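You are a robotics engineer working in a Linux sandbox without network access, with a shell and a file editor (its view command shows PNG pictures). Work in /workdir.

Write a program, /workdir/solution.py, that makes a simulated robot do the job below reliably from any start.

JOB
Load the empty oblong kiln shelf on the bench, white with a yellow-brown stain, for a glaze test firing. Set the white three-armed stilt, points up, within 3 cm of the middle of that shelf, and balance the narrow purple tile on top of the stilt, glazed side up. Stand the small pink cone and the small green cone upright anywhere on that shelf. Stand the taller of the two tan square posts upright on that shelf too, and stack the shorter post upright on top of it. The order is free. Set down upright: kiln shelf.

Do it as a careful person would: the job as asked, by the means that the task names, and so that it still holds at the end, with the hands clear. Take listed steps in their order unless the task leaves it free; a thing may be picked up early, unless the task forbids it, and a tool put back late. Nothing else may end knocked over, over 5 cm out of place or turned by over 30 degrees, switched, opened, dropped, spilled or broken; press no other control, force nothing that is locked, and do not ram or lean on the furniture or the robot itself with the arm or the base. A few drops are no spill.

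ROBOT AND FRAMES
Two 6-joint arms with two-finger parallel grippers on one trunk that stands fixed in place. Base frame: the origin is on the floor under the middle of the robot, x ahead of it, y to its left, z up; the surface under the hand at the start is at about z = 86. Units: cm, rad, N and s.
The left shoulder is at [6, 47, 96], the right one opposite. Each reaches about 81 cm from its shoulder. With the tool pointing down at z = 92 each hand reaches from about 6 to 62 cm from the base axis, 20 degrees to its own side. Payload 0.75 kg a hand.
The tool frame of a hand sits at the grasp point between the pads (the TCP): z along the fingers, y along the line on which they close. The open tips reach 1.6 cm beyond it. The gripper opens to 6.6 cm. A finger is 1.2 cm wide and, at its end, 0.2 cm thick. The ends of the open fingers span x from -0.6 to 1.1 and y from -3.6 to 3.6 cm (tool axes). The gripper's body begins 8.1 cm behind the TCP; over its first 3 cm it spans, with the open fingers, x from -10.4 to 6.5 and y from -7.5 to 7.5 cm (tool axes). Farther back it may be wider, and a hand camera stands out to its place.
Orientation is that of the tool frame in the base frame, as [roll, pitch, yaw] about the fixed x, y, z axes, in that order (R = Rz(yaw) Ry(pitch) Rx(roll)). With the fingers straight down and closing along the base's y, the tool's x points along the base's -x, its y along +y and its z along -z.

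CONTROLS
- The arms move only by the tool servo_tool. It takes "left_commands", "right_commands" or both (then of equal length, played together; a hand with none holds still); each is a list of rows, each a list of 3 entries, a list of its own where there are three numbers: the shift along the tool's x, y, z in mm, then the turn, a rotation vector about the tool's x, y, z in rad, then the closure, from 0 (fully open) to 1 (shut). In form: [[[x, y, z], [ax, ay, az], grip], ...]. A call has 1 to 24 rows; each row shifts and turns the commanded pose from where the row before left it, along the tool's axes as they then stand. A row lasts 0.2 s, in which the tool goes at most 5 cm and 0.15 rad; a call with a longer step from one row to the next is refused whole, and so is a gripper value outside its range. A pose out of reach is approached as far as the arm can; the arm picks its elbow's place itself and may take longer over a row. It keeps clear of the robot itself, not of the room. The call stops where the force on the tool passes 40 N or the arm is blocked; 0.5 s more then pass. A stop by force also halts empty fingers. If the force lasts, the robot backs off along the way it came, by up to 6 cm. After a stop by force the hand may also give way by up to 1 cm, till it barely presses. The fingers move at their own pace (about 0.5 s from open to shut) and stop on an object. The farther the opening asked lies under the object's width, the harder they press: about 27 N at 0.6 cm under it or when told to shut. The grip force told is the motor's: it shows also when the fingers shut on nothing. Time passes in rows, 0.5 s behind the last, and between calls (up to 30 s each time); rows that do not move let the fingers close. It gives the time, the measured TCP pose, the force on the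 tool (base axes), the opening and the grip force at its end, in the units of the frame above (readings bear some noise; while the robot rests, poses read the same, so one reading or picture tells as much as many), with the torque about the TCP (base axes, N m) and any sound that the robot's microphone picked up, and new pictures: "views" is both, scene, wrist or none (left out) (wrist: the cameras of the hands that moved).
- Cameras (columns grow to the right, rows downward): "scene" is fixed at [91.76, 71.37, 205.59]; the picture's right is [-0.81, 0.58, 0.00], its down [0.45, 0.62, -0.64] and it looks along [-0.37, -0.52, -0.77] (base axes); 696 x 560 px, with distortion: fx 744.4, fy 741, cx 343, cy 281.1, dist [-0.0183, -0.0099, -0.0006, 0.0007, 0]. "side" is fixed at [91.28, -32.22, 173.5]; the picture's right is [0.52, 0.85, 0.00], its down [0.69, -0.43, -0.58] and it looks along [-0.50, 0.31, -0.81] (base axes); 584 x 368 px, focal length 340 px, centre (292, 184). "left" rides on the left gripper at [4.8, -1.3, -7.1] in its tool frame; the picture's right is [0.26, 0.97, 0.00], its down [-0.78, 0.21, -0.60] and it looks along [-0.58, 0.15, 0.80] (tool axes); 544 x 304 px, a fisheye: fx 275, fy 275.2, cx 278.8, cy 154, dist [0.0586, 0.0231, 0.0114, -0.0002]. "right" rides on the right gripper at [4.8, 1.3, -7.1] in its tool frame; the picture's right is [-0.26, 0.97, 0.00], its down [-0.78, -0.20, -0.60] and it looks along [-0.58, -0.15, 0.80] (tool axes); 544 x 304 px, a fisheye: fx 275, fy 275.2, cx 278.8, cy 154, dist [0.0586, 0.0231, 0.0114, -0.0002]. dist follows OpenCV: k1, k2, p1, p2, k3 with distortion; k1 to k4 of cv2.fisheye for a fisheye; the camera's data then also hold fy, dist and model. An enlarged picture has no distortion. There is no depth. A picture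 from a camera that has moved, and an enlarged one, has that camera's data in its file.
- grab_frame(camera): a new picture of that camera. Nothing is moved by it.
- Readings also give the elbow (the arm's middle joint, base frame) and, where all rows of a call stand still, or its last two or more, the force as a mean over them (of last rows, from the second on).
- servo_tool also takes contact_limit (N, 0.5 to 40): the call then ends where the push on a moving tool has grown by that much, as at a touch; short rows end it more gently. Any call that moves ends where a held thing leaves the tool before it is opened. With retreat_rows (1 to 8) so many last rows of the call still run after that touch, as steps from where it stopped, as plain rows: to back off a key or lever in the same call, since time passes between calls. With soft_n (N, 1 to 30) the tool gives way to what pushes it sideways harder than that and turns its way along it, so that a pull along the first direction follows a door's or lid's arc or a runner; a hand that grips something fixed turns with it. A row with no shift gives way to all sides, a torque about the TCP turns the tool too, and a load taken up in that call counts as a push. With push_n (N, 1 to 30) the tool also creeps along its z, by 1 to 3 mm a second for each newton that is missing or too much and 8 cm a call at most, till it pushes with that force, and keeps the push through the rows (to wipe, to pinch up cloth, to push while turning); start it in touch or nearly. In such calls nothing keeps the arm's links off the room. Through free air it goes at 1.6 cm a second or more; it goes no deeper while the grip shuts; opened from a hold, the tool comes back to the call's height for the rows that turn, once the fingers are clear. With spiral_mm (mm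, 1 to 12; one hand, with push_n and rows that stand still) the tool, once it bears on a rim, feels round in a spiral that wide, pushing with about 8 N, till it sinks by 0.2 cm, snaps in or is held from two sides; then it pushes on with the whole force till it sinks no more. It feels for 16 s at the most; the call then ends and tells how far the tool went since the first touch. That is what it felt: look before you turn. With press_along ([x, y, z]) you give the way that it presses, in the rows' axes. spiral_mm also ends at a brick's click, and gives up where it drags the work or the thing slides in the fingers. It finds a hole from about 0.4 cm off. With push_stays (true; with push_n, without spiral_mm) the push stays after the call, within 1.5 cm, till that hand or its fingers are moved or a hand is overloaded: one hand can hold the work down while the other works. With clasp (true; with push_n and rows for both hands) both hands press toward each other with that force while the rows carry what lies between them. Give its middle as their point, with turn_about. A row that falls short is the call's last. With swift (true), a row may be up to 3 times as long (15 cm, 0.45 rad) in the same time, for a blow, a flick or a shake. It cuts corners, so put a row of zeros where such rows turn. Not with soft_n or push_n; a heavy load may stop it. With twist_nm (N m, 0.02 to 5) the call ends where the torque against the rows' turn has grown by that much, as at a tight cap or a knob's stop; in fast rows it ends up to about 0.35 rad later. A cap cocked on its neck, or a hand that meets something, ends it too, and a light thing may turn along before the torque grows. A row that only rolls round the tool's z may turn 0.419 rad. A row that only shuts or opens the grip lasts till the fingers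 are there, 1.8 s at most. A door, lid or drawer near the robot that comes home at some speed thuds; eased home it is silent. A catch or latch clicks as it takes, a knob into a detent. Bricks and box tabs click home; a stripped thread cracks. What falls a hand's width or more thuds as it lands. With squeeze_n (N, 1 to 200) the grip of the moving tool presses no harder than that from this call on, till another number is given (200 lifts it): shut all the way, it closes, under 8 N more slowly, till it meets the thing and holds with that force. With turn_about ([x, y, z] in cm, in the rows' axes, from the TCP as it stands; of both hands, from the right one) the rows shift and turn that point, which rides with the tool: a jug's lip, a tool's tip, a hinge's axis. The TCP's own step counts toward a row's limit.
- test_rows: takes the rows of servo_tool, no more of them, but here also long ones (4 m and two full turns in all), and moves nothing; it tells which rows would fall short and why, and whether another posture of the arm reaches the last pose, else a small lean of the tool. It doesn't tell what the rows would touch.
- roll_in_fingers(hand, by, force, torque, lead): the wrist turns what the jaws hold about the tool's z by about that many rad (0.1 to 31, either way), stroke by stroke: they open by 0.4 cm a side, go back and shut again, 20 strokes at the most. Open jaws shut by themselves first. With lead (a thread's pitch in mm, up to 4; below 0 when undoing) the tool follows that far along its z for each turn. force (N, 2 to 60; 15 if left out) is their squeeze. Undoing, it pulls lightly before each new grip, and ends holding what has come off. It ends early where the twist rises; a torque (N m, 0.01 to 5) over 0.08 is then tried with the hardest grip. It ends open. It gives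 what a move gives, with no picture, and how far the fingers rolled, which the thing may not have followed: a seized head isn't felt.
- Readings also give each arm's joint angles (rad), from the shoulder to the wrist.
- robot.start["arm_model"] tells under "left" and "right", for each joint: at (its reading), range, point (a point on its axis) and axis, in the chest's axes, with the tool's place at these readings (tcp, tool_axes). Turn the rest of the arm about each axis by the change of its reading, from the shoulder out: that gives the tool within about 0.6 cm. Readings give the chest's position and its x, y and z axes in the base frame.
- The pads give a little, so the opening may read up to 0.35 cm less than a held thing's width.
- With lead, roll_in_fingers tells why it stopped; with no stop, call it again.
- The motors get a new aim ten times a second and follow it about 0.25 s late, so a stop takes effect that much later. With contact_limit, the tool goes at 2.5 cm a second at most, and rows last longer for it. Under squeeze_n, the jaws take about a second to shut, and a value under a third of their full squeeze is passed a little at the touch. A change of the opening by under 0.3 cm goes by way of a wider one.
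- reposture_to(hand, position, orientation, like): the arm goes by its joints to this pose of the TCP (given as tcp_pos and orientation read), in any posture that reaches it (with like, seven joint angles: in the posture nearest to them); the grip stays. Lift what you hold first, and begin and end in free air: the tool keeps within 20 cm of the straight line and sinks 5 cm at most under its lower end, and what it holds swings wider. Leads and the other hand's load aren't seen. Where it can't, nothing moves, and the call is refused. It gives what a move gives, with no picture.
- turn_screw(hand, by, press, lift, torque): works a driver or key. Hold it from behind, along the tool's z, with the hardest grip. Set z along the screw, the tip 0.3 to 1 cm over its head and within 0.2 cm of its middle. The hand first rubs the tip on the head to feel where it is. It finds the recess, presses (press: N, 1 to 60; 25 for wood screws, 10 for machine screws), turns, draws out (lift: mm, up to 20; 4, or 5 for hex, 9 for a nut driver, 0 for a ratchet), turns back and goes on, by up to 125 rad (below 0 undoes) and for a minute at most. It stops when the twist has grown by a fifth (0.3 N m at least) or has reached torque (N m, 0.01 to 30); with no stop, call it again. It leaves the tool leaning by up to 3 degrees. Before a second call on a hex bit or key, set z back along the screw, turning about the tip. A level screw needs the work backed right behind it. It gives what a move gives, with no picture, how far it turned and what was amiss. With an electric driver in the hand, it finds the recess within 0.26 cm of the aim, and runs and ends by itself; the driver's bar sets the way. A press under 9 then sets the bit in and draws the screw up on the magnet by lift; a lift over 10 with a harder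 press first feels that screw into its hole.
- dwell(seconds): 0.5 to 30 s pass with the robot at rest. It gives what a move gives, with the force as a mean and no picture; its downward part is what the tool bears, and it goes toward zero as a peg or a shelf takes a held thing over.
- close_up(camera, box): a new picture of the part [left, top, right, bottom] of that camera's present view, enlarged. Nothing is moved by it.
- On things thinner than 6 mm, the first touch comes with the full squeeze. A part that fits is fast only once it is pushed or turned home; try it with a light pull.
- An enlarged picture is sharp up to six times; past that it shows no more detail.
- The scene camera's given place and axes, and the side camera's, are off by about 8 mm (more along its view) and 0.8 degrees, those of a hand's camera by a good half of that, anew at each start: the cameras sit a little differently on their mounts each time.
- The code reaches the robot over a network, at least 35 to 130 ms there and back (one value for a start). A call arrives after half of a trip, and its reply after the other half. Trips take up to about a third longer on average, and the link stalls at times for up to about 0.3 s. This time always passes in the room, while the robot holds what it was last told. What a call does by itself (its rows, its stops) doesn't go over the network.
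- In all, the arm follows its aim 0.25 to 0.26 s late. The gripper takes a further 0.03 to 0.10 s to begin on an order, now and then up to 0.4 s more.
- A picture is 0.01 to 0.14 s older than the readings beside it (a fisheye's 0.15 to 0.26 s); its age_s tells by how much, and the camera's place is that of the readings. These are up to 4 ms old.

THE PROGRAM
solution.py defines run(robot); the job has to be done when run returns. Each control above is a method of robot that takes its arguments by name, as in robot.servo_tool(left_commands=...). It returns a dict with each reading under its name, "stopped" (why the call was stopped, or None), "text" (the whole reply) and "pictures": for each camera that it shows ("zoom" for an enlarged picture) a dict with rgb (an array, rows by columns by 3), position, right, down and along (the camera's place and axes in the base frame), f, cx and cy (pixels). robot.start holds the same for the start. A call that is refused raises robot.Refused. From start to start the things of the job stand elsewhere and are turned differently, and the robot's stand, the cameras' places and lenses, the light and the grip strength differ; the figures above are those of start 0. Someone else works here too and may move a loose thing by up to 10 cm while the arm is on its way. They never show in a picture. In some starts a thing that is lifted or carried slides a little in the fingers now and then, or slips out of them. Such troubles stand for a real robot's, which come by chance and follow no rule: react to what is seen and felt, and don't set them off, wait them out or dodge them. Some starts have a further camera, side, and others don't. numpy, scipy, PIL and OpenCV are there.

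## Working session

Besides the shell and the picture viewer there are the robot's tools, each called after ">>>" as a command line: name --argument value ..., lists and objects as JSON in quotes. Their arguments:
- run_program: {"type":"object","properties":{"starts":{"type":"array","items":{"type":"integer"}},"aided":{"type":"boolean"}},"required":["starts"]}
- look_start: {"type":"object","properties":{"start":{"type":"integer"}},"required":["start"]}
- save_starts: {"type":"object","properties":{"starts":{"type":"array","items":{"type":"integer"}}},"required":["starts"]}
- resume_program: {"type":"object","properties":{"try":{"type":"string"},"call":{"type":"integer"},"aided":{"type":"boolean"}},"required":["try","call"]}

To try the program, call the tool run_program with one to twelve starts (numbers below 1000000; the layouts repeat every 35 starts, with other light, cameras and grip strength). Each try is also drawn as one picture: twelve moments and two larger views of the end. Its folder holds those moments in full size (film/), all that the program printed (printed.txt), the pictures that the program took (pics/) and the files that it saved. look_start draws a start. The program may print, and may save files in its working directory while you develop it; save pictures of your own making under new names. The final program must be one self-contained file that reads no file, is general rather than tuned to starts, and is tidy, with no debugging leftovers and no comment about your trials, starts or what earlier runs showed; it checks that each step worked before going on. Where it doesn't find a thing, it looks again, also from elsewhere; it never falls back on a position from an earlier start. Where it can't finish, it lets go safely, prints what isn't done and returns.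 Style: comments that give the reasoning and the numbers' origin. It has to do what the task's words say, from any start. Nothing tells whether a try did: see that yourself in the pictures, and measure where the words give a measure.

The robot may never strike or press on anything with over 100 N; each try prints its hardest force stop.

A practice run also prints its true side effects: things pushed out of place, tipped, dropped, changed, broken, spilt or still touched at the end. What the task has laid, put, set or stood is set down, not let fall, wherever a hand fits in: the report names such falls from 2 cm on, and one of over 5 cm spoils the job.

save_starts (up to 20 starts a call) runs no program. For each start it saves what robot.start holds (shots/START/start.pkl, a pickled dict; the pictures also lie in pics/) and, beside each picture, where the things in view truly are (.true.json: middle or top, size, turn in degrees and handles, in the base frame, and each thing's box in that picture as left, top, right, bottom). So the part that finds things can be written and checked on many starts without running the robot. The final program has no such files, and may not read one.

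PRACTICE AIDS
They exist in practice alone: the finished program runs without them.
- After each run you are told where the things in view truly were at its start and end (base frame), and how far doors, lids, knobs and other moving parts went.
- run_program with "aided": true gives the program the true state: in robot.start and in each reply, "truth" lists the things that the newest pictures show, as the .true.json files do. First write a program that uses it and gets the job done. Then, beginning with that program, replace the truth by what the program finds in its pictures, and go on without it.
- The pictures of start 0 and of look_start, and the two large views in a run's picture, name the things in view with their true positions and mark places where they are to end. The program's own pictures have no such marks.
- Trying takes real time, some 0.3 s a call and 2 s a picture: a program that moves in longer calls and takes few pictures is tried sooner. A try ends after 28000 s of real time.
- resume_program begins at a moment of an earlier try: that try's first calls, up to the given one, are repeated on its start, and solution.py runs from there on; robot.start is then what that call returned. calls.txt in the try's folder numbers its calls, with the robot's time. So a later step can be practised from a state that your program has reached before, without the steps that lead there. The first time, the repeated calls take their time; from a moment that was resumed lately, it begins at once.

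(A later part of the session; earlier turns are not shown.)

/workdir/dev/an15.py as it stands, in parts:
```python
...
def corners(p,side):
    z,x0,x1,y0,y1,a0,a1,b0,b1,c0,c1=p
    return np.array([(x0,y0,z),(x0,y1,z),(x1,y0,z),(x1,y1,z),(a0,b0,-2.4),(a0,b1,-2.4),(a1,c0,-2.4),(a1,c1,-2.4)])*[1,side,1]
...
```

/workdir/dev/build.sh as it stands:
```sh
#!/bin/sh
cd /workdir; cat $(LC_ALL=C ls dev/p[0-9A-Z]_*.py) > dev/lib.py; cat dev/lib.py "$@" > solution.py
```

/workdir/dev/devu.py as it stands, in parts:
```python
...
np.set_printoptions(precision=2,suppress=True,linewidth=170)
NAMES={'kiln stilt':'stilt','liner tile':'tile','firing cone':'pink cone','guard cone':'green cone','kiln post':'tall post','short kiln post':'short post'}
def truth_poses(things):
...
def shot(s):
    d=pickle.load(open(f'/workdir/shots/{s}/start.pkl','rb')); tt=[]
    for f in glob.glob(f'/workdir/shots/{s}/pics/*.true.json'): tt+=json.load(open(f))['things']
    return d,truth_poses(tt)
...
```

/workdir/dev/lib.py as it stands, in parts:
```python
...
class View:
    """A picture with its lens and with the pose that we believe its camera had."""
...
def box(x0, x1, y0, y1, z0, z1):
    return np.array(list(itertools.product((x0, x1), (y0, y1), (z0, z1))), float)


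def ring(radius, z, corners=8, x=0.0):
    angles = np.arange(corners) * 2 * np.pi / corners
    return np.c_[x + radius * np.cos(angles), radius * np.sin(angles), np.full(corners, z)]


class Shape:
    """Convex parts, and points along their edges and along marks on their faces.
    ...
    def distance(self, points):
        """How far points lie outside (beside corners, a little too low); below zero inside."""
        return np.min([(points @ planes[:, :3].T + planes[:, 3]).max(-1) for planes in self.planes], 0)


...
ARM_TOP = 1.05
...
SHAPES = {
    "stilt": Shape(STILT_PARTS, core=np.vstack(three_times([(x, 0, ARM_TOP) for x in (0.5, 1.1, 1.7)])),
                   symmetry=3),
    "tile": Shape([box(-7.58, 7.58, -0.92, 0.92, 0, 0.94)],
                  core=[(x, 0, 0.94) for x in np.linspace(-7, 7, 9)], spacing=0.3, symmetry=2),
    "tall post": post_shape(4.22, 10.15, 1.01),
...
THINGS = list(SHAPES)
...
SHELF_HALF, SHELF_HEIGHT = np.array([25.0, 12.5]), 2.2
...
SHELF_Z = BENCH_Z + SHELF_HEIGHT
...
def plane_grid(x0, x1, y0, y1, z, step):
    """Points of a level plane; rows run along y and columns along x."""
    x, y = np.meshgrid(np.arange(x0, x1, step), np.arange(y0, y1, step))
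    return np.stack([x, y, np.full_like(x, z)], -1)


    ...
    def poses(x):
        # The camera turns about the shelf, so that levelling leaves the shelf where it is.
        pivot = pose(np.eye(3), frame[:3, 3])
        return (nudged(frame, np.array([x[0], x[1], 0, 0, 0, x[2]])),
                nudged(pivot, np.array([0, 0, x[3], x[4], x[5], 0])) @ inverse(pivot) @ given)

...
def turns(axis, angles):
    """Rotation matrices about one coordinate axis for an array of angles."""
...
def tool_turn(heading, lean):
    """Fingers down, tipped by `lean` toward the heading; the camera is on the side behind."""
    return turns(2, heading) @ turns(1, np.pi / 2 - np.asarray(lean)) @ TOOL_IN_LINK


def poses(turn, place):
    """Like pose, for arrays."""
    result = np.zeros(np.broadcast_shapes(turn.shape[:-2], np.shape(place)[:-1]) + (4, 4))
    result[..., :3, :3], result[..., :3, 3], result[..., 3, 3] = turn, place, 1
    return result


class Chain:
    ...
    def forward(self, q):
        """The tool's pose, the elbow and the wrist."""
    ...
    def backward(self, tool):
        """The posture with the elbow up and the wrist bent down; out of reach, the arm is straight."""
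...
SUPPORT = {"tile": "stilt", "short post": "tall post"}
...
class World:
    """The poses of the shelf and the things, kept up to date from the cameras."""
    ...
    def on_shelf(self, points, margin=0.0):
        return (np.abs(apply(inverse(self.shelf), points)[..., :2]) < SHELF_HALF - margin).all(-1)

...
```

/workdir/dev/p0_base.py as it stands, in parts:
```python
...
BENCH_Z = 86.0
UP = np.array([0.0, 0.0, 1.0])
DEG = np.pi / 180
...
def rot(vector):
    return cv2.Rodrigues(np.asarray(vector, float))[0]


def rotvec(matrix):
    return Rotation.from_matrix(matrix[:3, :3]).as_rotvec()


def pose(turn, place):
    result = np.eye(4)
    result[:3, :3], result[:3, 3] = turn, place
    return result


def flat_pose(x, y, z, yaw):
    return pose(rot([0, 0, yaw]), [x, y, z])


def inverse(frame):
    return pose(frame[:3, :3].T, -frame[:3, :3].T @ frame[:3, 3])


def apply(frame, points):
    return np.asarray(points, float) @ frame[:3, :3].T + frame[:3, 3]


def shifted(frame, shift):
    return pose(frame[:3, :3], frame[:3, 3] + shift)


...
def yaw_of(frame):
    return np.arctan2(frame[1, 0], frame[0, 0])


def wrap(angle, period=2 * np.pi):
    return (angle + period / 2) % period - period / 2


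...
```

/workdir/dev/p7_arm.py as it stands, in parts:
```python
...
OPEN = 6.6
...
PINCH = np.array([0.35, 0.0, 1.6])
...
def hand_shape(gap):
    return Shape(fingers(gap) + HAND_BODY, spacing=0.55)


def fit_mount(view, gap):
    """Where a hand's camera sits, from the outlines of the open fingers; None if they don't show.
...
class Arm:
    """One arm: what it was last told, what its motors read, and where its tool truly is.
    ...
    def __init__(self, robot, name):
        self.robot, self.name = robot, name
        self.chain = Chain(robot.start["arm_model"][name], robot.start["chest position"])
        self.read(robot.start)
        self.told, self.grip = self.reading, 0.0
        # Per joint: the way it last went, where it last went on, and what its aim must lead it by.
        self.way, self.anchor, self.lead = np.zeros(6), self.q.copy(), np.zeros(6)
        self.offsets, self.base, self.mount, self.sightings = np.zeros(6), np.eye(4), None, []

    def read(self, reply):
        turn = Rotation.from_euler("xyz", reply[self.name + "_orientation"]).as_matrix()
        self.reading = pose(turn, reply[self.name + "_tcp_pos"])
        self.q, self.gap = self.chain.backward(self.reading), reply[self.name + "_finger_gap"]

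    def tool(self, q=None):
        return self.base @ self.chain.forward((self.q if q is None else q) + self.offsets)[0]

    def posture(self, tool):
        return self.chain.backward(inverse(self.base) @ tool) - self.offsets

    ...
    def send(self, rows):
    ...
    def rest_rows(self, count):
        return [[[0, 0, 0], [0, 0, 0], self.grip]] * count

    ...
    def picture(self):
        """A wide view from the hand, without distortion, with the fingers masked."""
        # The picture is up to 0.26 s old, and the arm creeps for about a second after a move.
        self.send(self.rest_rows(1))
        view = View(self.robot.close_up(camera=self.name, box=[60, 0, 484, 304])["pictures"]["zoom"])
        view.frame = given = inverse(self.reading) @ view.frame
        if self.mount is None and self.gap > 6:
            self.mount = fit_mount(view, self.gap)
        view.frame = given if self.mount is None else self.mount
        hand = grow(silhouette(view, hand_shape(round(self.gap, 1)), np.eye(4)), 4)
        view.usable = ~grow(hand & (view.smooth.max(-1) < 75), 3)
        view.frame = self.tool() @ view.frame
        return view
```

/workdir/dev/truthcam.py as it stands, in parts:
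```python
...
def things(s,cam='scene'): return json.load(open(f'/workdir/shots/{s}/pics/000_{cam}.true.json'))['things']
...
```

```bash
cd /workdir && python - <<'E'
import pickle
D=pickle.load(open('runs/007_start5/log.pkl','rb'))
print({k:v for k,v in D['log'][1]['pic'].items() if k!='rgb'})
print({k:v for k,v in D['start']['pictures']['left'].items() if k!='rgb'})
s=open('dev/p7_arm.py').read()
s=s.replace('''        self.told, self.grip = self.reading, 0.0
''','''        self.told, self.grip = self.reading, 0.0
        self.given_mount = inverse(self.reading) @ View(robot.start["pictures"][name]).frame
''')
s=s.replace('''        self.send(self.rest_rows(1))
        view = View(self.robot.close_up(camera=self.name, box=[60, 0, 484, 304])["pictures"]["zoom"])
        view.frame = given = inverse(self.reading) @ view.frame
        if self.mount is None and self.gap > 6:
            self.mount = fit_mount(view, self.gap)
        view.frame = given if self.mount is None else self.mount
''','''        self.send(self.rest_rows(1))
        view = View(self.robot.close_up(camera=self.name, box=[60, 0, 484, 304])["pictures"]["zoom"])
        self.q = self.chain.backward(view.frame @ inverse(self.given_mount))
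        view.frame = self.given_mount
        if self.mount is None and self.gap > 6:
            self.mount = fit_mount(view, self.gap)
        view.frame = self.given_mount if self.mount is None else self.mount
''')
open('dev/p7_arm.py','w').write(s)
E
cat > dev/p9_plan.py <<'E'
# ---------------------------------------------------------------------------
# Planning. Every choice has a cost, about 1 for a mild drawback and infinite for what can't be done.
# ---------------------------------------------------------------------------

Grasp = namedtuple("Grasp", "tool width")                   # the tool's pose in the thing's frame
Plan = namedtuple("Plan", "cost arm name grasp goal")
# Beyond 50 degrees a camera housing would touch the bench.
LEANS = np.array([-35, -25, -12, 0, 10, 20, 28, 35, 41, 46, 50]) * DEG
# How far each finger stands off the thing on the way in, and after letting go.
ROOM_TO_PICK, ROOM_TO_LEAVE = 0.8, 0.45
# The stilt's points are 4.85 cm apart, too far for the 1.9 cm tile, which therefore lies across the
# hub between them: square to one arm and 0.55 cm toward it, which leaves 0.6 cm to the nearest points.
TILE_ON_STILT = [flat_pose(0, 0, ARM_TOP + 0.04, k * 120 * DEG) @ flat_pose(0.55, 0, 0, np.pi / 2) for k in range(3)]
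POST_ON_POST = [flat_pose(0, 0, SHAPES["tall post"].height, 0)]
# Obstacles 0.4 cm under the surfaces: fingertips may come that much nearer to those than to things.
BENCH_SOLID = Shape([box(-50, 150, -150, 150, -20, -0.4)], spacing=50)
SHELF_SOLID = Shape([box(-25, 25, -12.5, 12.5, -5, SHELF_HEIGHT - 0.4)], spacing=0.5)


@functools.cache
def grasps(name):
    """The ways to hold an upright thing: tool poses in its frame, widths and costs."""
    if name == "stilt":
        # By an arm. Holding it far out puts the hub beyond the fingers, which adds reach.
        holds = [(*rot([0, 0, k * 120 * DEG])[:2, 0] * r, 0.3, k * 120 * DEG + turn, 1.2, cost)
                 for k in range(3) for r, cost in ((2.1, 0), (2.7, 0.2)) for turn in (0, np.pi)]
    elif name == "tile":
        # Off the middle, the fingers miss the stilt's points, but the tile's weight twists them.
        holds = [(x, 0, 0.3, turn, 1.9, (x / 4) ** 2) for x in np.arange(-4.8, 4.9, 1.2) for turn in (0, np.pi)]
    elif "cone" in name:
        # By the plate, as the spike would snap.
        holds = [(0, 0, 0.2, k * np.pi / 2, 3.4 if k % 2 else 2.6, 0.2 * (k % 2)) for k in range(4)]
    else:
        # Above the centre of mass, so that the post hangs straight, with a good length to spare.
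        shape = SHAPES[name]
        holds = [(0, 0, shape.height * 0.62, k * np.pi / 2, 2 * shape.corners[:, 0].max(), 0) for k in range(4)]
    tools, widths, costs = [], [], []
    for (x, y, z, heading, width, cost), lean in itertools.product(holds, LEANS):
        # Leaning lowers one end of the fingertips' edges.
        pinch, turn = [x, y, max(z, 0.2 + 0.48 * abs(np.sin(lean)))], tool_turn(heading, lean)
        tools.append(pose(turn, pinch - turn @ PINCH))
        widths.append(round(width, 1))
        costs.append(cost + ((lean - 0.1) / 0.6) ** 2)
    return np.array(tools), np.array(widths), np.array(costs)


def opening(width, room):
    return round(min(width + 2 * room, OPEN), 1)


def withdrawn(name, frame, tools):
    """The tool drawn off the thing, half back along the fingers and half upward, till it is well above."""
    top = apply(frame, SHAPES[name].corners)[:, 2].max()
    way = UP - tools[..., :3, 2]
    rise = np.maximum(top + 2.5 - (tools[..., :3, :3] @ PINCH + tools[..., :3, 3])[..., 2], 5.5)
    return poses(tools[..., :3, :3], tools[..., :3, 3] + way * (rise / way[..., 2])[..., None])


def posture_cost(arm, q):
    """Keeps off the joints' ends, off a straight wrist, where the rolls swing wildly, and off a straight
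    elbow: below 0.7 rad its friction reads as a force of 40 N and stops the arm."""
    waist, shoulder, elbow, forearm, wrist, roll = np.moveaxis(q, -1, 0)
    inside = ((q > arm.chain.limits[:, 0] + 0.1) & (q < arm.chain.limits[:, 1] - 0.1)).all(-1)
    fine = inside & (np.abs(waist) < 2) & (elbow > 0.68) & (elbow < 2.8) & (np.abs(forearm) < 2.2) & (wrist > 0.25)
    cost = (np.interp(elbow, [0.68, 0.8, 1.15], [7, 1.5, 0]) + np.interp(wrist, [0.25, 0.6], [1.5, 0])
            + 0.3 * forearm ** 2 + 0.1 * roll ** 2)
    return np.where(fine, cost, np.inf)


def gap_between(shape, frames, solids):
    """For each of the shape's poses, roughly the least distance to the solids, up to 4 cm."""
    gaps = np.full(len(frames), 4.0)
    for other, frame in solids:
        relative = inverse(frame) @ frames
        middles = relative[:, :3, :3] @ shape.middle + relative[:, :3, 3]
        near = other.distance(middles) < shape.radius + 4
        turn, place = relative[near, :3, :3], relative[near, None, :3, 3]
        gaps[near] = np.min([gaps[near], other.distance(shape.skin @ turn.transpose(0, 2, 1) + place).min(1),
                             shape.distance((other.skin - place) @ turn).min(1)], 0)
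    return gaps


def room(arm, tools, gap, solids):
    """For each pose of the tool, the least distance of hand and forearm to the solids and the arm itself."""
    hand = hand_shape(gap)
    gaps = gap_between(hand, tools, solids)
    _, elbow, wrist = arm.chain.forward(arm.posture(tools) + arm.offsets)
    shoulder = np.broadcast_to(arm.chain.shoulder, elbow.shape)

    def along(a, b, last=1.0):
        return apply(arm.base, a[:, None] + np.linspace(0, last, 9)[:, None] * (b - a)[:, None])

    forearm = along(elbow, wrist)
    for shape, frame in solids:
        gaps = np.minimum(gaps, shape.distance(apply(inverse(frame), forearm)).min(1) - 3.2)
    # The arm's own parts as rows of balls: the foot, the upper arm and the forearm short of the wrist.
    for balls, radius in ((along(shoulder - 12 * UP, shoulder), 7.5), (along(shoulder, elbow), 4.5),
                          (along(elbow, wrist, 0.72), 2.5)):
        gaps = np.minimum(gaps, hand.distance((balls - tools[:, None, :3, 3]) @ tools[:, :3, :3]).min(1) - radius)
    return gaps


def tightness(gaps):
    return np.where(gaps > 0.3, np.interp(gaps, [0.3, 0.8, 2.5], [3, 1, 0]), np.inf)


def grounds(world):
    return [(BENCH_SOLID, flat_pose(0, 0, BENCH_Z, 0)), (SHELF_SOLID, world.shelf)]


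def access_cost(world, arm, name, frames, tools, gap):
    """The cost of the hand's way between holding the thing in each pose and being drawn off it."""
    away = np.array([withdrawn(name, frame, tool) for frame, tool in zip(frames, tools)])
    cost = np.where(np.isfinite(posture_cost(arm, arm.posture(away))), 0.0, np.inf)
    for share in (0, 0.2, 0.5, 1):
        some = np.isfinite(cost)
        stage = tools[some] + share * (away[some] - tools[some])
        cost[some] = np.maximum(cost[some], tightness(room(arm, stage, gap, world.solids(name))))
        if share in (0, 1):
            cost[some] += np.where(gap_between(hand_shape(gap), stage, grounds(world)) > 0.3, 0, np.inf)
    return cost


def pick_costs(world, arm, name):
    """What each grasp costs where the thing now is."""
    tools, widths, costs = grasps(name)
    frame = world.things[name]
    costs = costs + posture_cost(arm, arm.posture(frame @ tools))
    for width in np.unique(widths):
        some = np.isfinite(costs) & (widths == width)
        if some.any():
            costs[some] += access_cost(world, arm, name, [frame] * some.sum(), frame @ tools[some],
                                       opening(width, ROOM_TO_PICK))
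    return costs


def hover_height(name):
    """How high over its goal a thing arrives: the tile has to pass the stilt's points."""
    return 2.3 if name == "tile" else 1.4


def reach_costs(arm, name, goals, tools):
    """The cost of the arm's posture for each goal (rows) and grasp (columns)."""
    placed = goals[:, None] @ tools
    placed[..., 2, 3] += hover_height(name) / 2
    return posture_cost(arm, arm.posture(placed))


def spread_out(world, name, points, yaws):
    """Poses at those points that leave room round the thing, and the cost of their crowding."""
    nearest = np.full(len(points), 20.0)
    for shape, frame in world.solids(name):
        nearest = np.minimum(nearest, np.linalg.norm(points[:, None, :2] - apply(frame, shape.skin)[:, :2], axis=-1).min(1))
    free = nearest - np.linalg.norm(SHAPES[name].corners[:, :2], axis=1).max()
    frames = poses(turns(2, yaws), points[free > 1.5, None]).reshape(-1, 4, 4)
    return frames, np.repeat(np.interp(free[free > 1.5], [1.5, 4, 9], [3, 1, 0]), len(yaws))


def goals_for(world, name):
    """The poses in which a thing may end, and their costs."""
    if name in SUPPORT:
        frames = world.things[SUPPORT[name]] @ np.array(TILE_ON_STILT if name == "tile" else POST_ON_POST)
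        return frames, np.zeros(len(frames))
    yaws = np.arange(0, 360 / SHAPES[name].symmetry, 15) * DEG
    if name == "stilt":
        # Up to 1.6 of the 3 cm allowed may be spent on reach; the rest is left for errors.
        spots = np.vstack([[0, 0, SHELF_HEIGHT], ring(0.8, SHELF_HEIGHT, 8), ring(1.6, SHELF_HEIGHT, 12)])
        frames, costs = spread_out(world, name, apply(world.shelf, spots), yaws)
        return frames, costs + 0.6 * ((frames[:, :2, 3] - world.shelf[:2, 3]) ** 2).sum(1)
    # Well inside the rim, and outside the circle that the tile may sweep round the middle.
    spots = plane_grid(-21, 21.1, -8.75, 8.8, SHELF_HEIGHT, 1.75).reshape(-1, 3)
    frames, costs = spread_out(world, name, apply(world.shelf, spots[np.abs(spots[:, 0]) > 12]), yaws)
    local = np.abs(apply(inverse(world.shelf), frames[:, :3, 3]))
    costs += np.interp((SHELF_HALF - local[:, :2]).min(1), [3.5, 5.5], [0.5, 0])
    return frames, costs + np.interp(local[:, 0], [12, 16], [1, 0])


def follow_up_costs(world, arms, name, goals):
    """For each goal of the stilt or the tall post, the cost of then setting its load on it."""
    load = next((load for load in SUPPORT if SUPPORT[load] == name), None)
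    if load is None:
        return np.zeros(len(goals))
    tools, _, plain = grasps(load)
    seats = (goals[:, None] @ np.array(TILE_ON_STILT if load == "tile" else POST_ON_POST)).reshape(-1, 4, 4)
    best = np.full(len(goals), 30.0)
    for arm in arms:
        # A grasp that can't be had now can still be had by setting the load down on the way.
        costs = np.minimum(pick_costs(world, arm, load), plain + 6) if load in world.things else plain
        best = np.minimum(best, (reach_costs(arm, load, seats, tools) + costs).reshape(len(goals), -1).min(1))
    return best


def carry_routes(world, arm, name, start, goal):
    """Lists of the thing's poses on the way from the start to just over the goal, the best first.

    Low routes come first, so that a thing that slips has little way to fall.
    """
    end = shifted(goal, hover_height(name) * UP)
    a, b = start[:3, 3], end[:3, 3]
    inward = np.r_[arm.chain.shoulder[:2] - b[:2], 0]
    across = np.cross(UP, b - a) / (np.linalg.norm((b - a)[:2]) + 1e-6)
    routes = [(0.0, [a, b])] if np.linalg.norm(b - a) < 3 else []
    for height in SHELF_Z + np.array([1.4, 3.9, 6, 9.6, 12, 17]):
        # Up onto the tall post, the thing rises beside it, on the side of the arm.
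        foot = b + (height < b[2] - 3) * 7.5 * inward / np.linalg.norm(inward)
        for share, offset in [(0.5, 0)] + list(itertools.product((0.2, 0.5, 0.8), (-18, -9, 9, 18))):
            level = [a] + [a + share * (foot - a) + offset * across] * (offset != 0) + [foot]
            points = [a] + [np.r_[point[:2], height] for point in level] + [np.r_[foot[:2], max(height, b[2])], b]
            length = np.linalg.norm(np.diff(points, axis=0), axis=1).sum()
            routes.append((length + 5 * (height - SHELF_Z), points))
    turn = wrap(yaw_of(end @ inverse(start)))
    for _, points in sorted(routes, key=lambda route: route[0]):
        points = [point for point, last in zip(points, [a + 1] + points) if np.linalg.norm(point - last) > 0.05]
        run = np.cumsum([0] + [np.linalg.norm((q - p)[:2]) for p, q in zip(points, points[1:])])
        run = run / run[-1] if run[-1] > 1 else np.linspace(0, 1, len(run))
        # The roll joint may allow only the long way round.
        for total in (turn, turn - 2 * np.pi * np.sign(turn)):
            yield start, end, np.array(points), run, total


def carry_legs(start, end, points, run, total):
    """The thing's poses along each straight leg of a route, 1.5 cm or 8 degrees apart at most."""
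    tilt = rotvec(rot([0, 0, -total]) @ end[:3, :3] @ start[:3, :3].T)
    legs = []
    for p, q, first, last in zip(points, points[1:], run, run[1:]):
        shares = np.linspace(0, 1, int(max(np.linalg.norm(q - p) / 1.5, abs(total) * (last - first) / 0.14)) + 2)
        done = first + shares * (last - first)
        turn = turns(2, total * done) @ Rotation.from_rotvec(np.outer(done, tilt)).as_matrix() @ start[:3, :3]
        legs.append(poses(turn, p + np.outer(shares, q - p)))
    return legs


def carry_path(world, arm, name, grasp, start, goal):
    """The postures, leg by leg, that carry the thing clear of all else; None if no route does."""
    solids = world.solids(name) + grounds(world)
    for route in carry_routes(world, arm, name, start, goal):
        legs = carry_legs(*route)
        frames = np.concatenate(legs)
        q = arm.posture(frames @ grasp.tool)
        stretched = q[:, 2].min() < min(q[[0, -1], 2].min(), 0.8) - 0.03
        if stretched or q[:, 4].min() < 0.2 or np.abs(np.diff(q, axis=0)).max() > 0.5 or (
                (q < arm.chain.limits[:, 0] + 0.06) | (q > arm.chain.limits[:, 1] - 0.06)).any():
            continue
        gaps = gap_between(SHAPES[name], frames, solids)
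        if keeps_clear(frames, gaps, 1.3) and keeps_clear(
                frames, room(arm, frames @ grasp.tool, grasp.width, solids), 1.3):
            return np.split(q, np.cumsum([len(leg) for leg in legs[:-1]]))
    return None


def keeps_clear(frames, gaps, margin):
    """Whether a path keeps the margin, except near its ends, which may be as tight as they are."""
    need = np.full(len(gaps), margin)
    for end in (0, -1):
        away = np.linalg.norm(frames[:, :3, 3] - frames[end, :3, 3], axis=1)
        need = np.minimum(need, gaps[end] - 0.15 + 0.08 * away)
    return (gaps >= need).all()


def best_put(world, arm, name, start, holds, goals):
    """The cheapest plan to take a thing from the start to one of the goals with one of the holds."""
    (tools, widths, hold_costs), (frames, goal_costs) = holds, goals
    usable = np.isfinite(hold_costs)
    tools, widths, hold_costs = tools[usable], widths[usable], hold_costs[usable]
    way = np.linalg.norm(frames[:, :3, 3] - start[:3, 3], axis=1)
    costs = (goal_costs + 0.03 * way)[:, None] + hold_costs + reach_costs(arm, name, frames, tools)
    order = np.argsort(costs, axis=None)[:min(np.isfinite(costs).sum(), 1200)]
    # Collisions are dear to test, so the choices are tested in batches, the cheapest first.
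    for first in range(0, len(order), 150):
        goal, hold = np.unravel_index(order[first:first + 150], costs.shape)
        total = costs[goal, hold]
        for width in np.unique(widths[hold]):
            some = widths[hold] == width
            total[some] += access_cost(world, arm, name, frames[goal[some]], frames[goal[some]] @ tools[hold[some]],
                                       opening(width, ROOM_TO_LEAVE))
        for i in np.argsort(total)[:min(np.isfinite(total).sum(), 4)]:
            grasp = Grasp(tools[hold[i]], widths[hold[i]])
            if carry_path(world, arm, name, grasp, start, frames[goal[i]]) is not None:
                return Plan(total[i], arm, name, grasp, frames[goal[i]])
    return Plan(np.inf, arm, name, None, None)


def plan_move(world, arms, name, goals):
    tools, widths, _ = grasps(name)
    return min((best_put(world, arm, name, world.things[name], (tools, widths, pick_costs(world, arm, name)), goals)
                for arm in arms), key=lambda plan: plan.cost)


def final_goals(world, arms, name):
    frames, costs = goals_for(world, name)
    return frames, costs + follow_up_costs(world, arms, name, frames)


def spare_goals(world, name):
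    """Poses on free bench before the shelves, where a thing can wait for another grasp."""
    size = np.linalg.norm(SHAPES[name].corners[:, :2], axis=1).max()
    points = plane_grid(25.5 + size / 2, 50 - size, -48, 48, BENCH_Z, 4).reshape(-1, 3)
    return spread_out(world, name, points[~world.on_shelf(points, -size - 2)],
                      np.arange(0, 360 / SHAPES[name].symmetry, 30) * DEG)


def relay_goals(world, arms, name, goals):
    """The spare poses, each with the cost of going on from there to one of the goals."""
    frames, costs = spare_goals(world, name)
    tools, _, plain = grasps(name)
    onward = np.full(len(frames), np.inf)
    for arm in arms:
        finish = (reach_costs(arm, name, goals[0], tools) + goals[1][:, None]).min(0) + plain
        some = np.argsort(finish)[:30]
        onward = np.minimum(onward, (reach_costs(arm, name, frames, tools[some]) + finish[some]).min(1))
    return frames, costs + onward


def plan_thing(world, arms, name):
    """A plan that takes the thing to its goal or, if that is much dearer, to a place on the way."""
    goals = final_goals(world, arms, name)
    if not len(goals[0]):
        return Plan(np.inf, None, name, None, None)
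    plan = plan_move(world, arms, name, goals)
    if plan.cost > 9:
        relay = plan_move(world, arms, name, relay_goals(world, arms, name, goals))
        if relay.cost + 4 < plan.cost:
            return relay
    return plan


def free_path(world, arm, goal):
    """Postures, leg by leg, that take the empty hand to the goal posture; None if all ways are shut."""
    solids = world.solids() + grounds(world)
    # Swinging the shoulder back raises the hand from any posture.
    for first, second in sorted(itertools.product((0, 0.12, 0.25, 0.45), repeat=2), key=sum):
        stops = ([arm.q] + [arm.q - first * np.eye(6)[1]] * (first > 0)
                 + [goal - second * np.eye(6)[1]] * (second > 0) + [goal])
        legs = [np.linspace(a, b, int(np.abs(b - a).max() / 0.04) + 2) for a, b in zip(stops, stops[1:])]
        tools = arm.tool(np.concatenate(legs))
        if keeps_clear(tools, room(arm, tools, round(arm.gap, 1), solids), 3.0):
            return legs
    return None


E
dev/build.sh; cat > dev/an22.py <<'E'
from devu import *
cv2.setNumThreads(1)
class R: pass
def setup(s):
    d,T=shot(s); r=R(); r.start=d; w=World(r); w.shelf=T.pop('shelf'); w.things=dict(T)
    return w,[Arm(r,h) for h in ('left','right')]
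def lean(p): 
    t=p.grasp.tool; return int(round(np.arcsin(-t[2,0])/DEG))
if __name__=='__main__':
  for s in map(int,sys.argv[1:]):
    w,arms=setup(s); todo=list(THINGS); out=[]; t=time.time(); n=0
    while todo and n<10:
        n+=1
        for name in todo:
            if name not in w.things or SUPPORT.get(name) in todo: continue
            p=plan_thing(w,arms,name)
            if np.isfinite(p.cost): break
            out.append(name[:4]+':X')
        else: out.append('STUCK'); break
        legs=carry_path(w,p.arm,name,p.grasp,w.things[name],p.goal); h=max((p.arm.tool(l)@inverse(p.grasp.tool))[:,2,3].max() for l in legs)-max(SHELF_Z,p.goal[2,3])
        w.things[name]=p.goal; fin=p.goal[2,3]>87
        if fin: todo.remove(name)
        out.append(f"{name[:4]}{'' if fin else '>'} {p.arm.name[0]} {p.cost:.1f} L{lean(p)} e{legs[-1][-1,2]:.2f}"+(f" h{h:.0f}" if h>2.5 else ''))
    print(s,' | '.join(out),round(time.time()-t),flush=True)
E
(python dev/an22.py 0 1 2 9 > dev/o1.txt & python dev/an22.py 29 15 11 6 > dev/o2.txt; wait); cat dev/o1.txt dev/o2.txt
```

```text
{'position': array([ 38.32,  16.47, 110.26]), 'right': array([-0.7161,  0.6979, -0.0012]), 'down': array([0.5596, 0.5751, 0.5968]), 'along': array([ 0.4171,  0.4267, -0.8024]), 'f': 270.6, 'cx': 283.6, 'cy': 274.8, 'age_s': 0.157}
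{'position': array([ 33.62,  28.  , 116.52]), 'right': array([-0.2536,  0.9673,  0.0071]), 'down': array([0.7829, 0.2009, 0.5889]), 'along': array([ 0.5682,  0.1548, -0.8083]), 'f': 275.0, 'cx': 278.8, 'cy': 154.0, 'fy': 275.2, 'dist': array([ 0.0586,  0.0231,  0.0114, -0.0002]), 'model': 'fisheye', 'age_s': 0.176}
Still running in the background as job /tmp/bash_jobs.1000/d79340067fbf (pid 2735).
```

```bash
cd /workdir && cat dev/o1.txt dev/o2.txt; kill -- -$(cat /tmp/bash_jobs.1000/d79340067fbf/pid); timeout 200 python - <<'E'
import cProfile,pstats,sys
sys.path.insert(0,'/workdir/dev')
from an22 import *
w,arms=setup(0)
def f():
    for n in ('stilt','tall post'):
        t=time.time(); g=final_goals(w,arms,n); print(len(g[0]),time.time()-t); p=plan_move(w,arms,n,g); print(p.cost,time.time()-t,flush=True)
cProfile.run('f()','/tmp/p'); pstats.Stats('/tmp/p').sort_stats('cumtime').print_stats('lib.py',14)
print(len(hand_shape(2.0).skin),[len(p) for p in hand_shape(2.0).planes],{n:len(s.skin) for n,s in SHAPES.items()},len(SHELF_SOLID.skin))
E
```

```text
0 stil> l 7.0 L-25 e1.97 | stil l 8.0 L35 e1.16 | tile l 6.3 L41 e1.37 h3 | tall l 3.4 L20 e1.23 | shor> l 0.9 L-12 e1.84 | shor> l 1.0 L-12 e1.84 | shor> l 1.0 L-12 e1.84 | shor> l 1.0 L-12 e1.84 | shor> l 1.0 L-12 e1.84 | shor> l 1.0 L-12 e1.84 100
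1 stil l 4.7 L0 e0.88 | tile l 4.8 L0 e0.95 h3 | tall l 1.9 L-12 e1.32 | shor> l 1.8 L-12 e2.21 | shor> l 1.0 L-12 e2.21 | shor> l 1.0 L-12 e2.21 | shor> l 1.0 L-12 e2.21 | shor> l 1.0 L-12 e2.21 | shor> l 1.0 L-12 e2.21 | shor> l 1.0 L-12 e2.21 135
168 1.9956567287445068
inf 4.578285217285156
792 0.33705973625183105
3.350322071417434 4.809462547302246
Mon Dec 21 21:22:49 2026    /tmp/p

         869774 function calls (868823 primitive calls) in 9.388 seconds

   Ordered by: cumulative time
   List reduced from 232 to 163 due to restriction <'lib.py'>
   List reduced from 163 to 14 due to restriction <14>

   ncalls  tottime  percall  cumtime  percall filename:lineno(function)
        2    0.000    0.000    7.055    3.527 /workdir/dev/lib.py:1490(plan_move)
        6    0.000    0.000    7.038    1.173 /workdir/dev/lib.py:1492(<genexpr>)
        4    0.002    0.000    6.339    1.585 /workdir/dev/lib.py:1467(best_put)
        7    0.081    0.012    5.318    0.760 /workdir/dev/lib.py:1440(carry_path)
       93    0.031    0.000    5.240    0.056 /workdir/dev/lib.py:1290(room)
      175    0.462    0.003    4.826    0.028 /workdir/dev/lib.py:1277(gap_between)
     3985    1.963    0.000    4.578    0.001 /workdir/dev/lib.py:266(distance)
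       10    0.008    0.001    3.377    0.338 /workdir/dev/lib.py:1318(access_cost)
        8    0.001    0.000    2.423    0.303 /workdir/dev/lib.py:1331(pick_costs)
        2    0.000    0.000    2.333    1.166 /workdir/dev/lib.py:1496(final_goals)
        2    0.002    0.001    2.326    1.163 /workdir/dev/lib.py:1385(follow_up_costs)
      937    0.397    0.000    1.509    0.002 /workdir/dev/lib.py:1428(carry_legs)
     1056    0.090    0.000    1.131    0.001 /workdir/dev/lib.py:902(posture)


264 [17, 17, 6, 6, 7, 7] {'stilt': 80, 'tile': 72, 'tall post': 120, 'short post': 72, 'pink cone': 61, 'green cone': 61, 'shelf': 88} 212
```

```bash
cd /workdir && wc -l dev/p*.py | tail -12; timeout 300 python - <<'E'
import sys
sys.path.insert(0,'/workdir/dev')
from an22 import *
import lib
w,arms=setup(1)
p=plan_thing(w,arms,'tall post'); w.things['tall post']=p.goal; print(p.goal[:3,3],p.cost)
n='short post'; arm=p.arm; g=goals_for(w,n); tools,widths,_=grasps(n); pc=pick_costs(w,arm,n)
print(pc.reshape(4,-1)); rc=reach_costs(arm,n,g[0],tools); print(rc.reshape(4,-1))
print(access_cost(w,arm,n,[g[0][0]]*len(tools),g[0][0]@tools,4.7).reshape(4,-1))
i=(pc+rc[0]).argmin(); G=Grasp(tools[i],widths[i]); solids=w.solids(n)+grounds(w)
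for k,route in enumerate(carry_routes(w,arm,n,w.things[n],g[0][0])):
    fr=np.concatenate(carry_legs(*route)); q=arm.posture(fr@G.tool)
    print(route[2],route[4],np.abs(np.diff(q,axis=0)).max(),q.min(0),q.max(0)); print(gap_between(SHAPES[n],fr,solids)); print(room(arm,fr@G.tool,G.width,solids))
    if k>0: break
E
```

```text
   81 dev/p0_base.py
  110 dev/p1_view.py
  198 dev/p2_shapes.py
   75 dev/p3_shelf.py
  148 dev/p4_map.py
  127 dev/p5_find.py
   69 dev/p6_chain.py
  203 dev/p7_arm.py
  196 dev/p8_world.py
  340 dev/p9_plan.py
 1547 total
[45.69 30.55 88.2 ] 1.7920487840711314
[[3.42 1.9  1.23 1.09 1.3  2.27 3.93  inf  inf  inf  inf]
 [3.93 2.66  inf  inf 1.8   inf  inf  inf  inf  inf  inf]
 [ inf 3.66 1.35 0.97 0.98 1.31 1.79 2.73 4.36  inf  inf]
 [1.61 0.84 0.52 0.78 2.66 2.46 1.71 2.34 3.08 3.78 4.25]]
[[ inf  inf 0.29 0.02 0.02 0.03 0.06 0.1  0.16 0.25 0.35]
 [0.36 0.34 0.35 0.38 0.42 0.46 0.53 0.73 0.88 1.   1.08]
 [0.63 0.67 0.72 0.75 0.77 1.58  inf  inf  inf  inf  inf]
 [0.43 0.15 0.13 0.14 0.17 0.22 0.29 0.36 0.44 0.5  0.56]]
[[ inf  inf 0.79 0.38 0.52 1.    inf  inf  inf 1.77 0.94]
 [0.06 0.06 0.16 0.37 0.56 0.76 1.88  inf  inf  inf  inf]
 [ inf  inf 2.47 0.97  inf  inf  inf  inf  inf  inf  inf]
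 [ inf 0.95 0.64 0.4  0.22 0.09 0.09 0.1  0.13 0.12 0.16]]
[[37.2  43.   86.  ]
 [37.2  43.   89.6 ]
 [38.77 33.42 89.6 ]
 [38.77 33.42 99.75]
 [45.69 30.55 99.75]] -1.6755160819145565 0.1192645643468454 [ 0.1   0.09  1.21 -0.19  1.26 -1.1 ] [0.49 0.32 1.95 0.04 1.73 0.19]
[0.4  1.6  2.8  3.33 3.33 1.93 1.8  1.8  1.8  1.8  1.8  1.8  1.8  2.2  2.2  2.2  2.2  2.2  2.2  2.2  2.2  1.4  1.4  1.4  1.4  1.4  1.4 ]
[ 2.07  2.16  2.23  2.3   2.3   2.15  2.36  2.31  2.31  2.12  0.99 -0.21 -0.21  0.58  1.36  1.71  1.97  1.95  1.9   1.84  1.84  1.43  0.92  0.32  0.48  1.08  1.6 ]
[[37.2  43.   86.  ]
 [37.2  43.   89.6 ]
 [38.77 33.42 89.6 ]
 [38.77 33.42 99.75]
 [45.69 30.55 99.75]] 4.607669225265029 6.121977718737037 [ 0.09 -0.17  1.21 -0.21  0.93 -3.03] [0.51 0.32 2.1  0.23 1.71 3.09]
[0.4  1.6  2.8  3.33 3.33 2.86 2.42 2.02 1.8  1.8  1.8  1.8  1.8  1.8  1.8  1.8  1.8  1.8  1.8  1.8  1.8  1.8  1.8  1.8  1.8  2.62 2.62 2.62 2.62 2.62 2.62 2.62 2.62
 2.3  2.06 1.64 1.4  1.4  1.4  1.4  1.4  1.4  1.4  1.4  1.4  1.4  1.4  1.4 ]
[ 2.07  2.16  2.23  2.3   2.3   2.03  1.63  1.11  0.47  0.13  0.75  1.25  1.61  1.81  1.85  1.71  1.39  0.88  0.18 -0.39 -0.22 -0.1  -0.01  0.02  0.02  0.15  0.38  0.58
  0.77  0.94  1.09  1.22  1.22  1.19  0.96  0.56 -0.01 -0.36  0.51  1.24  1.81  2.23  2.49  2.6   2.55  2.37  2.04  1.6 ]
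```

```bash
cd /workdir && ls dev && wc -l dev/p*.py && cat dev/build.sh
```

```text
an1.py
an10.py
an11.py
an12.py
an13.py
an14.py
an15.py
an16.py
an17.py
an18.py
an19.py
an2.py
an20.py
an21.py
an22.py
an3.py
an4.py
an5.py
an6.py
an7.py
an8.py
an9.py
build.sh
cal19.pkl
cal20.pkl
cal32.pkl
cal5.pkl
devu.py
exp1.py
exp2.py
exp3.py
kin.py
lib.py
loc11.pkl
loc20.pkl
loc21.pkl
loc29.pkl
loc31.pkl
loc7.pkl
mkset.py
mont.py
o1.txt
o2.txt
p0_base.py
p1_view.py
p2_shapes.py
p3_shelf.py
p4_map.py
p5_find.py
p6_chain.py
p7_arm.py
p8_world.py
p9_plan.py
set11.pkl
set19.pkl
set20.pkl
set21.pkl
set29.pkl
set31.pkl
set32.pkl
set5.pkl
set7.pkl
tab.py
top.py
truthcam.py
v.png
vis0.py
   81 dev/p0_base.py
  110 dev/p1_view.py
  198 dev/p2_shapes.py
   75 dev/p3_shelf.py
  148 dev/p4_map.py
  127 dev/p5_find.py
   69 dev/p6_chain.py
  203 dev/p7_arm.py
  196 dev/p8_world.py
  340 dev/p9_plan.py
 1547 total
#!/bin/sh
cd /workdir; cat $(LC_ALL=C ls dev/p[0-9A-Z]_*.py) > dev/lib.py; cat dev/lib.py "$@" > solution.py
```

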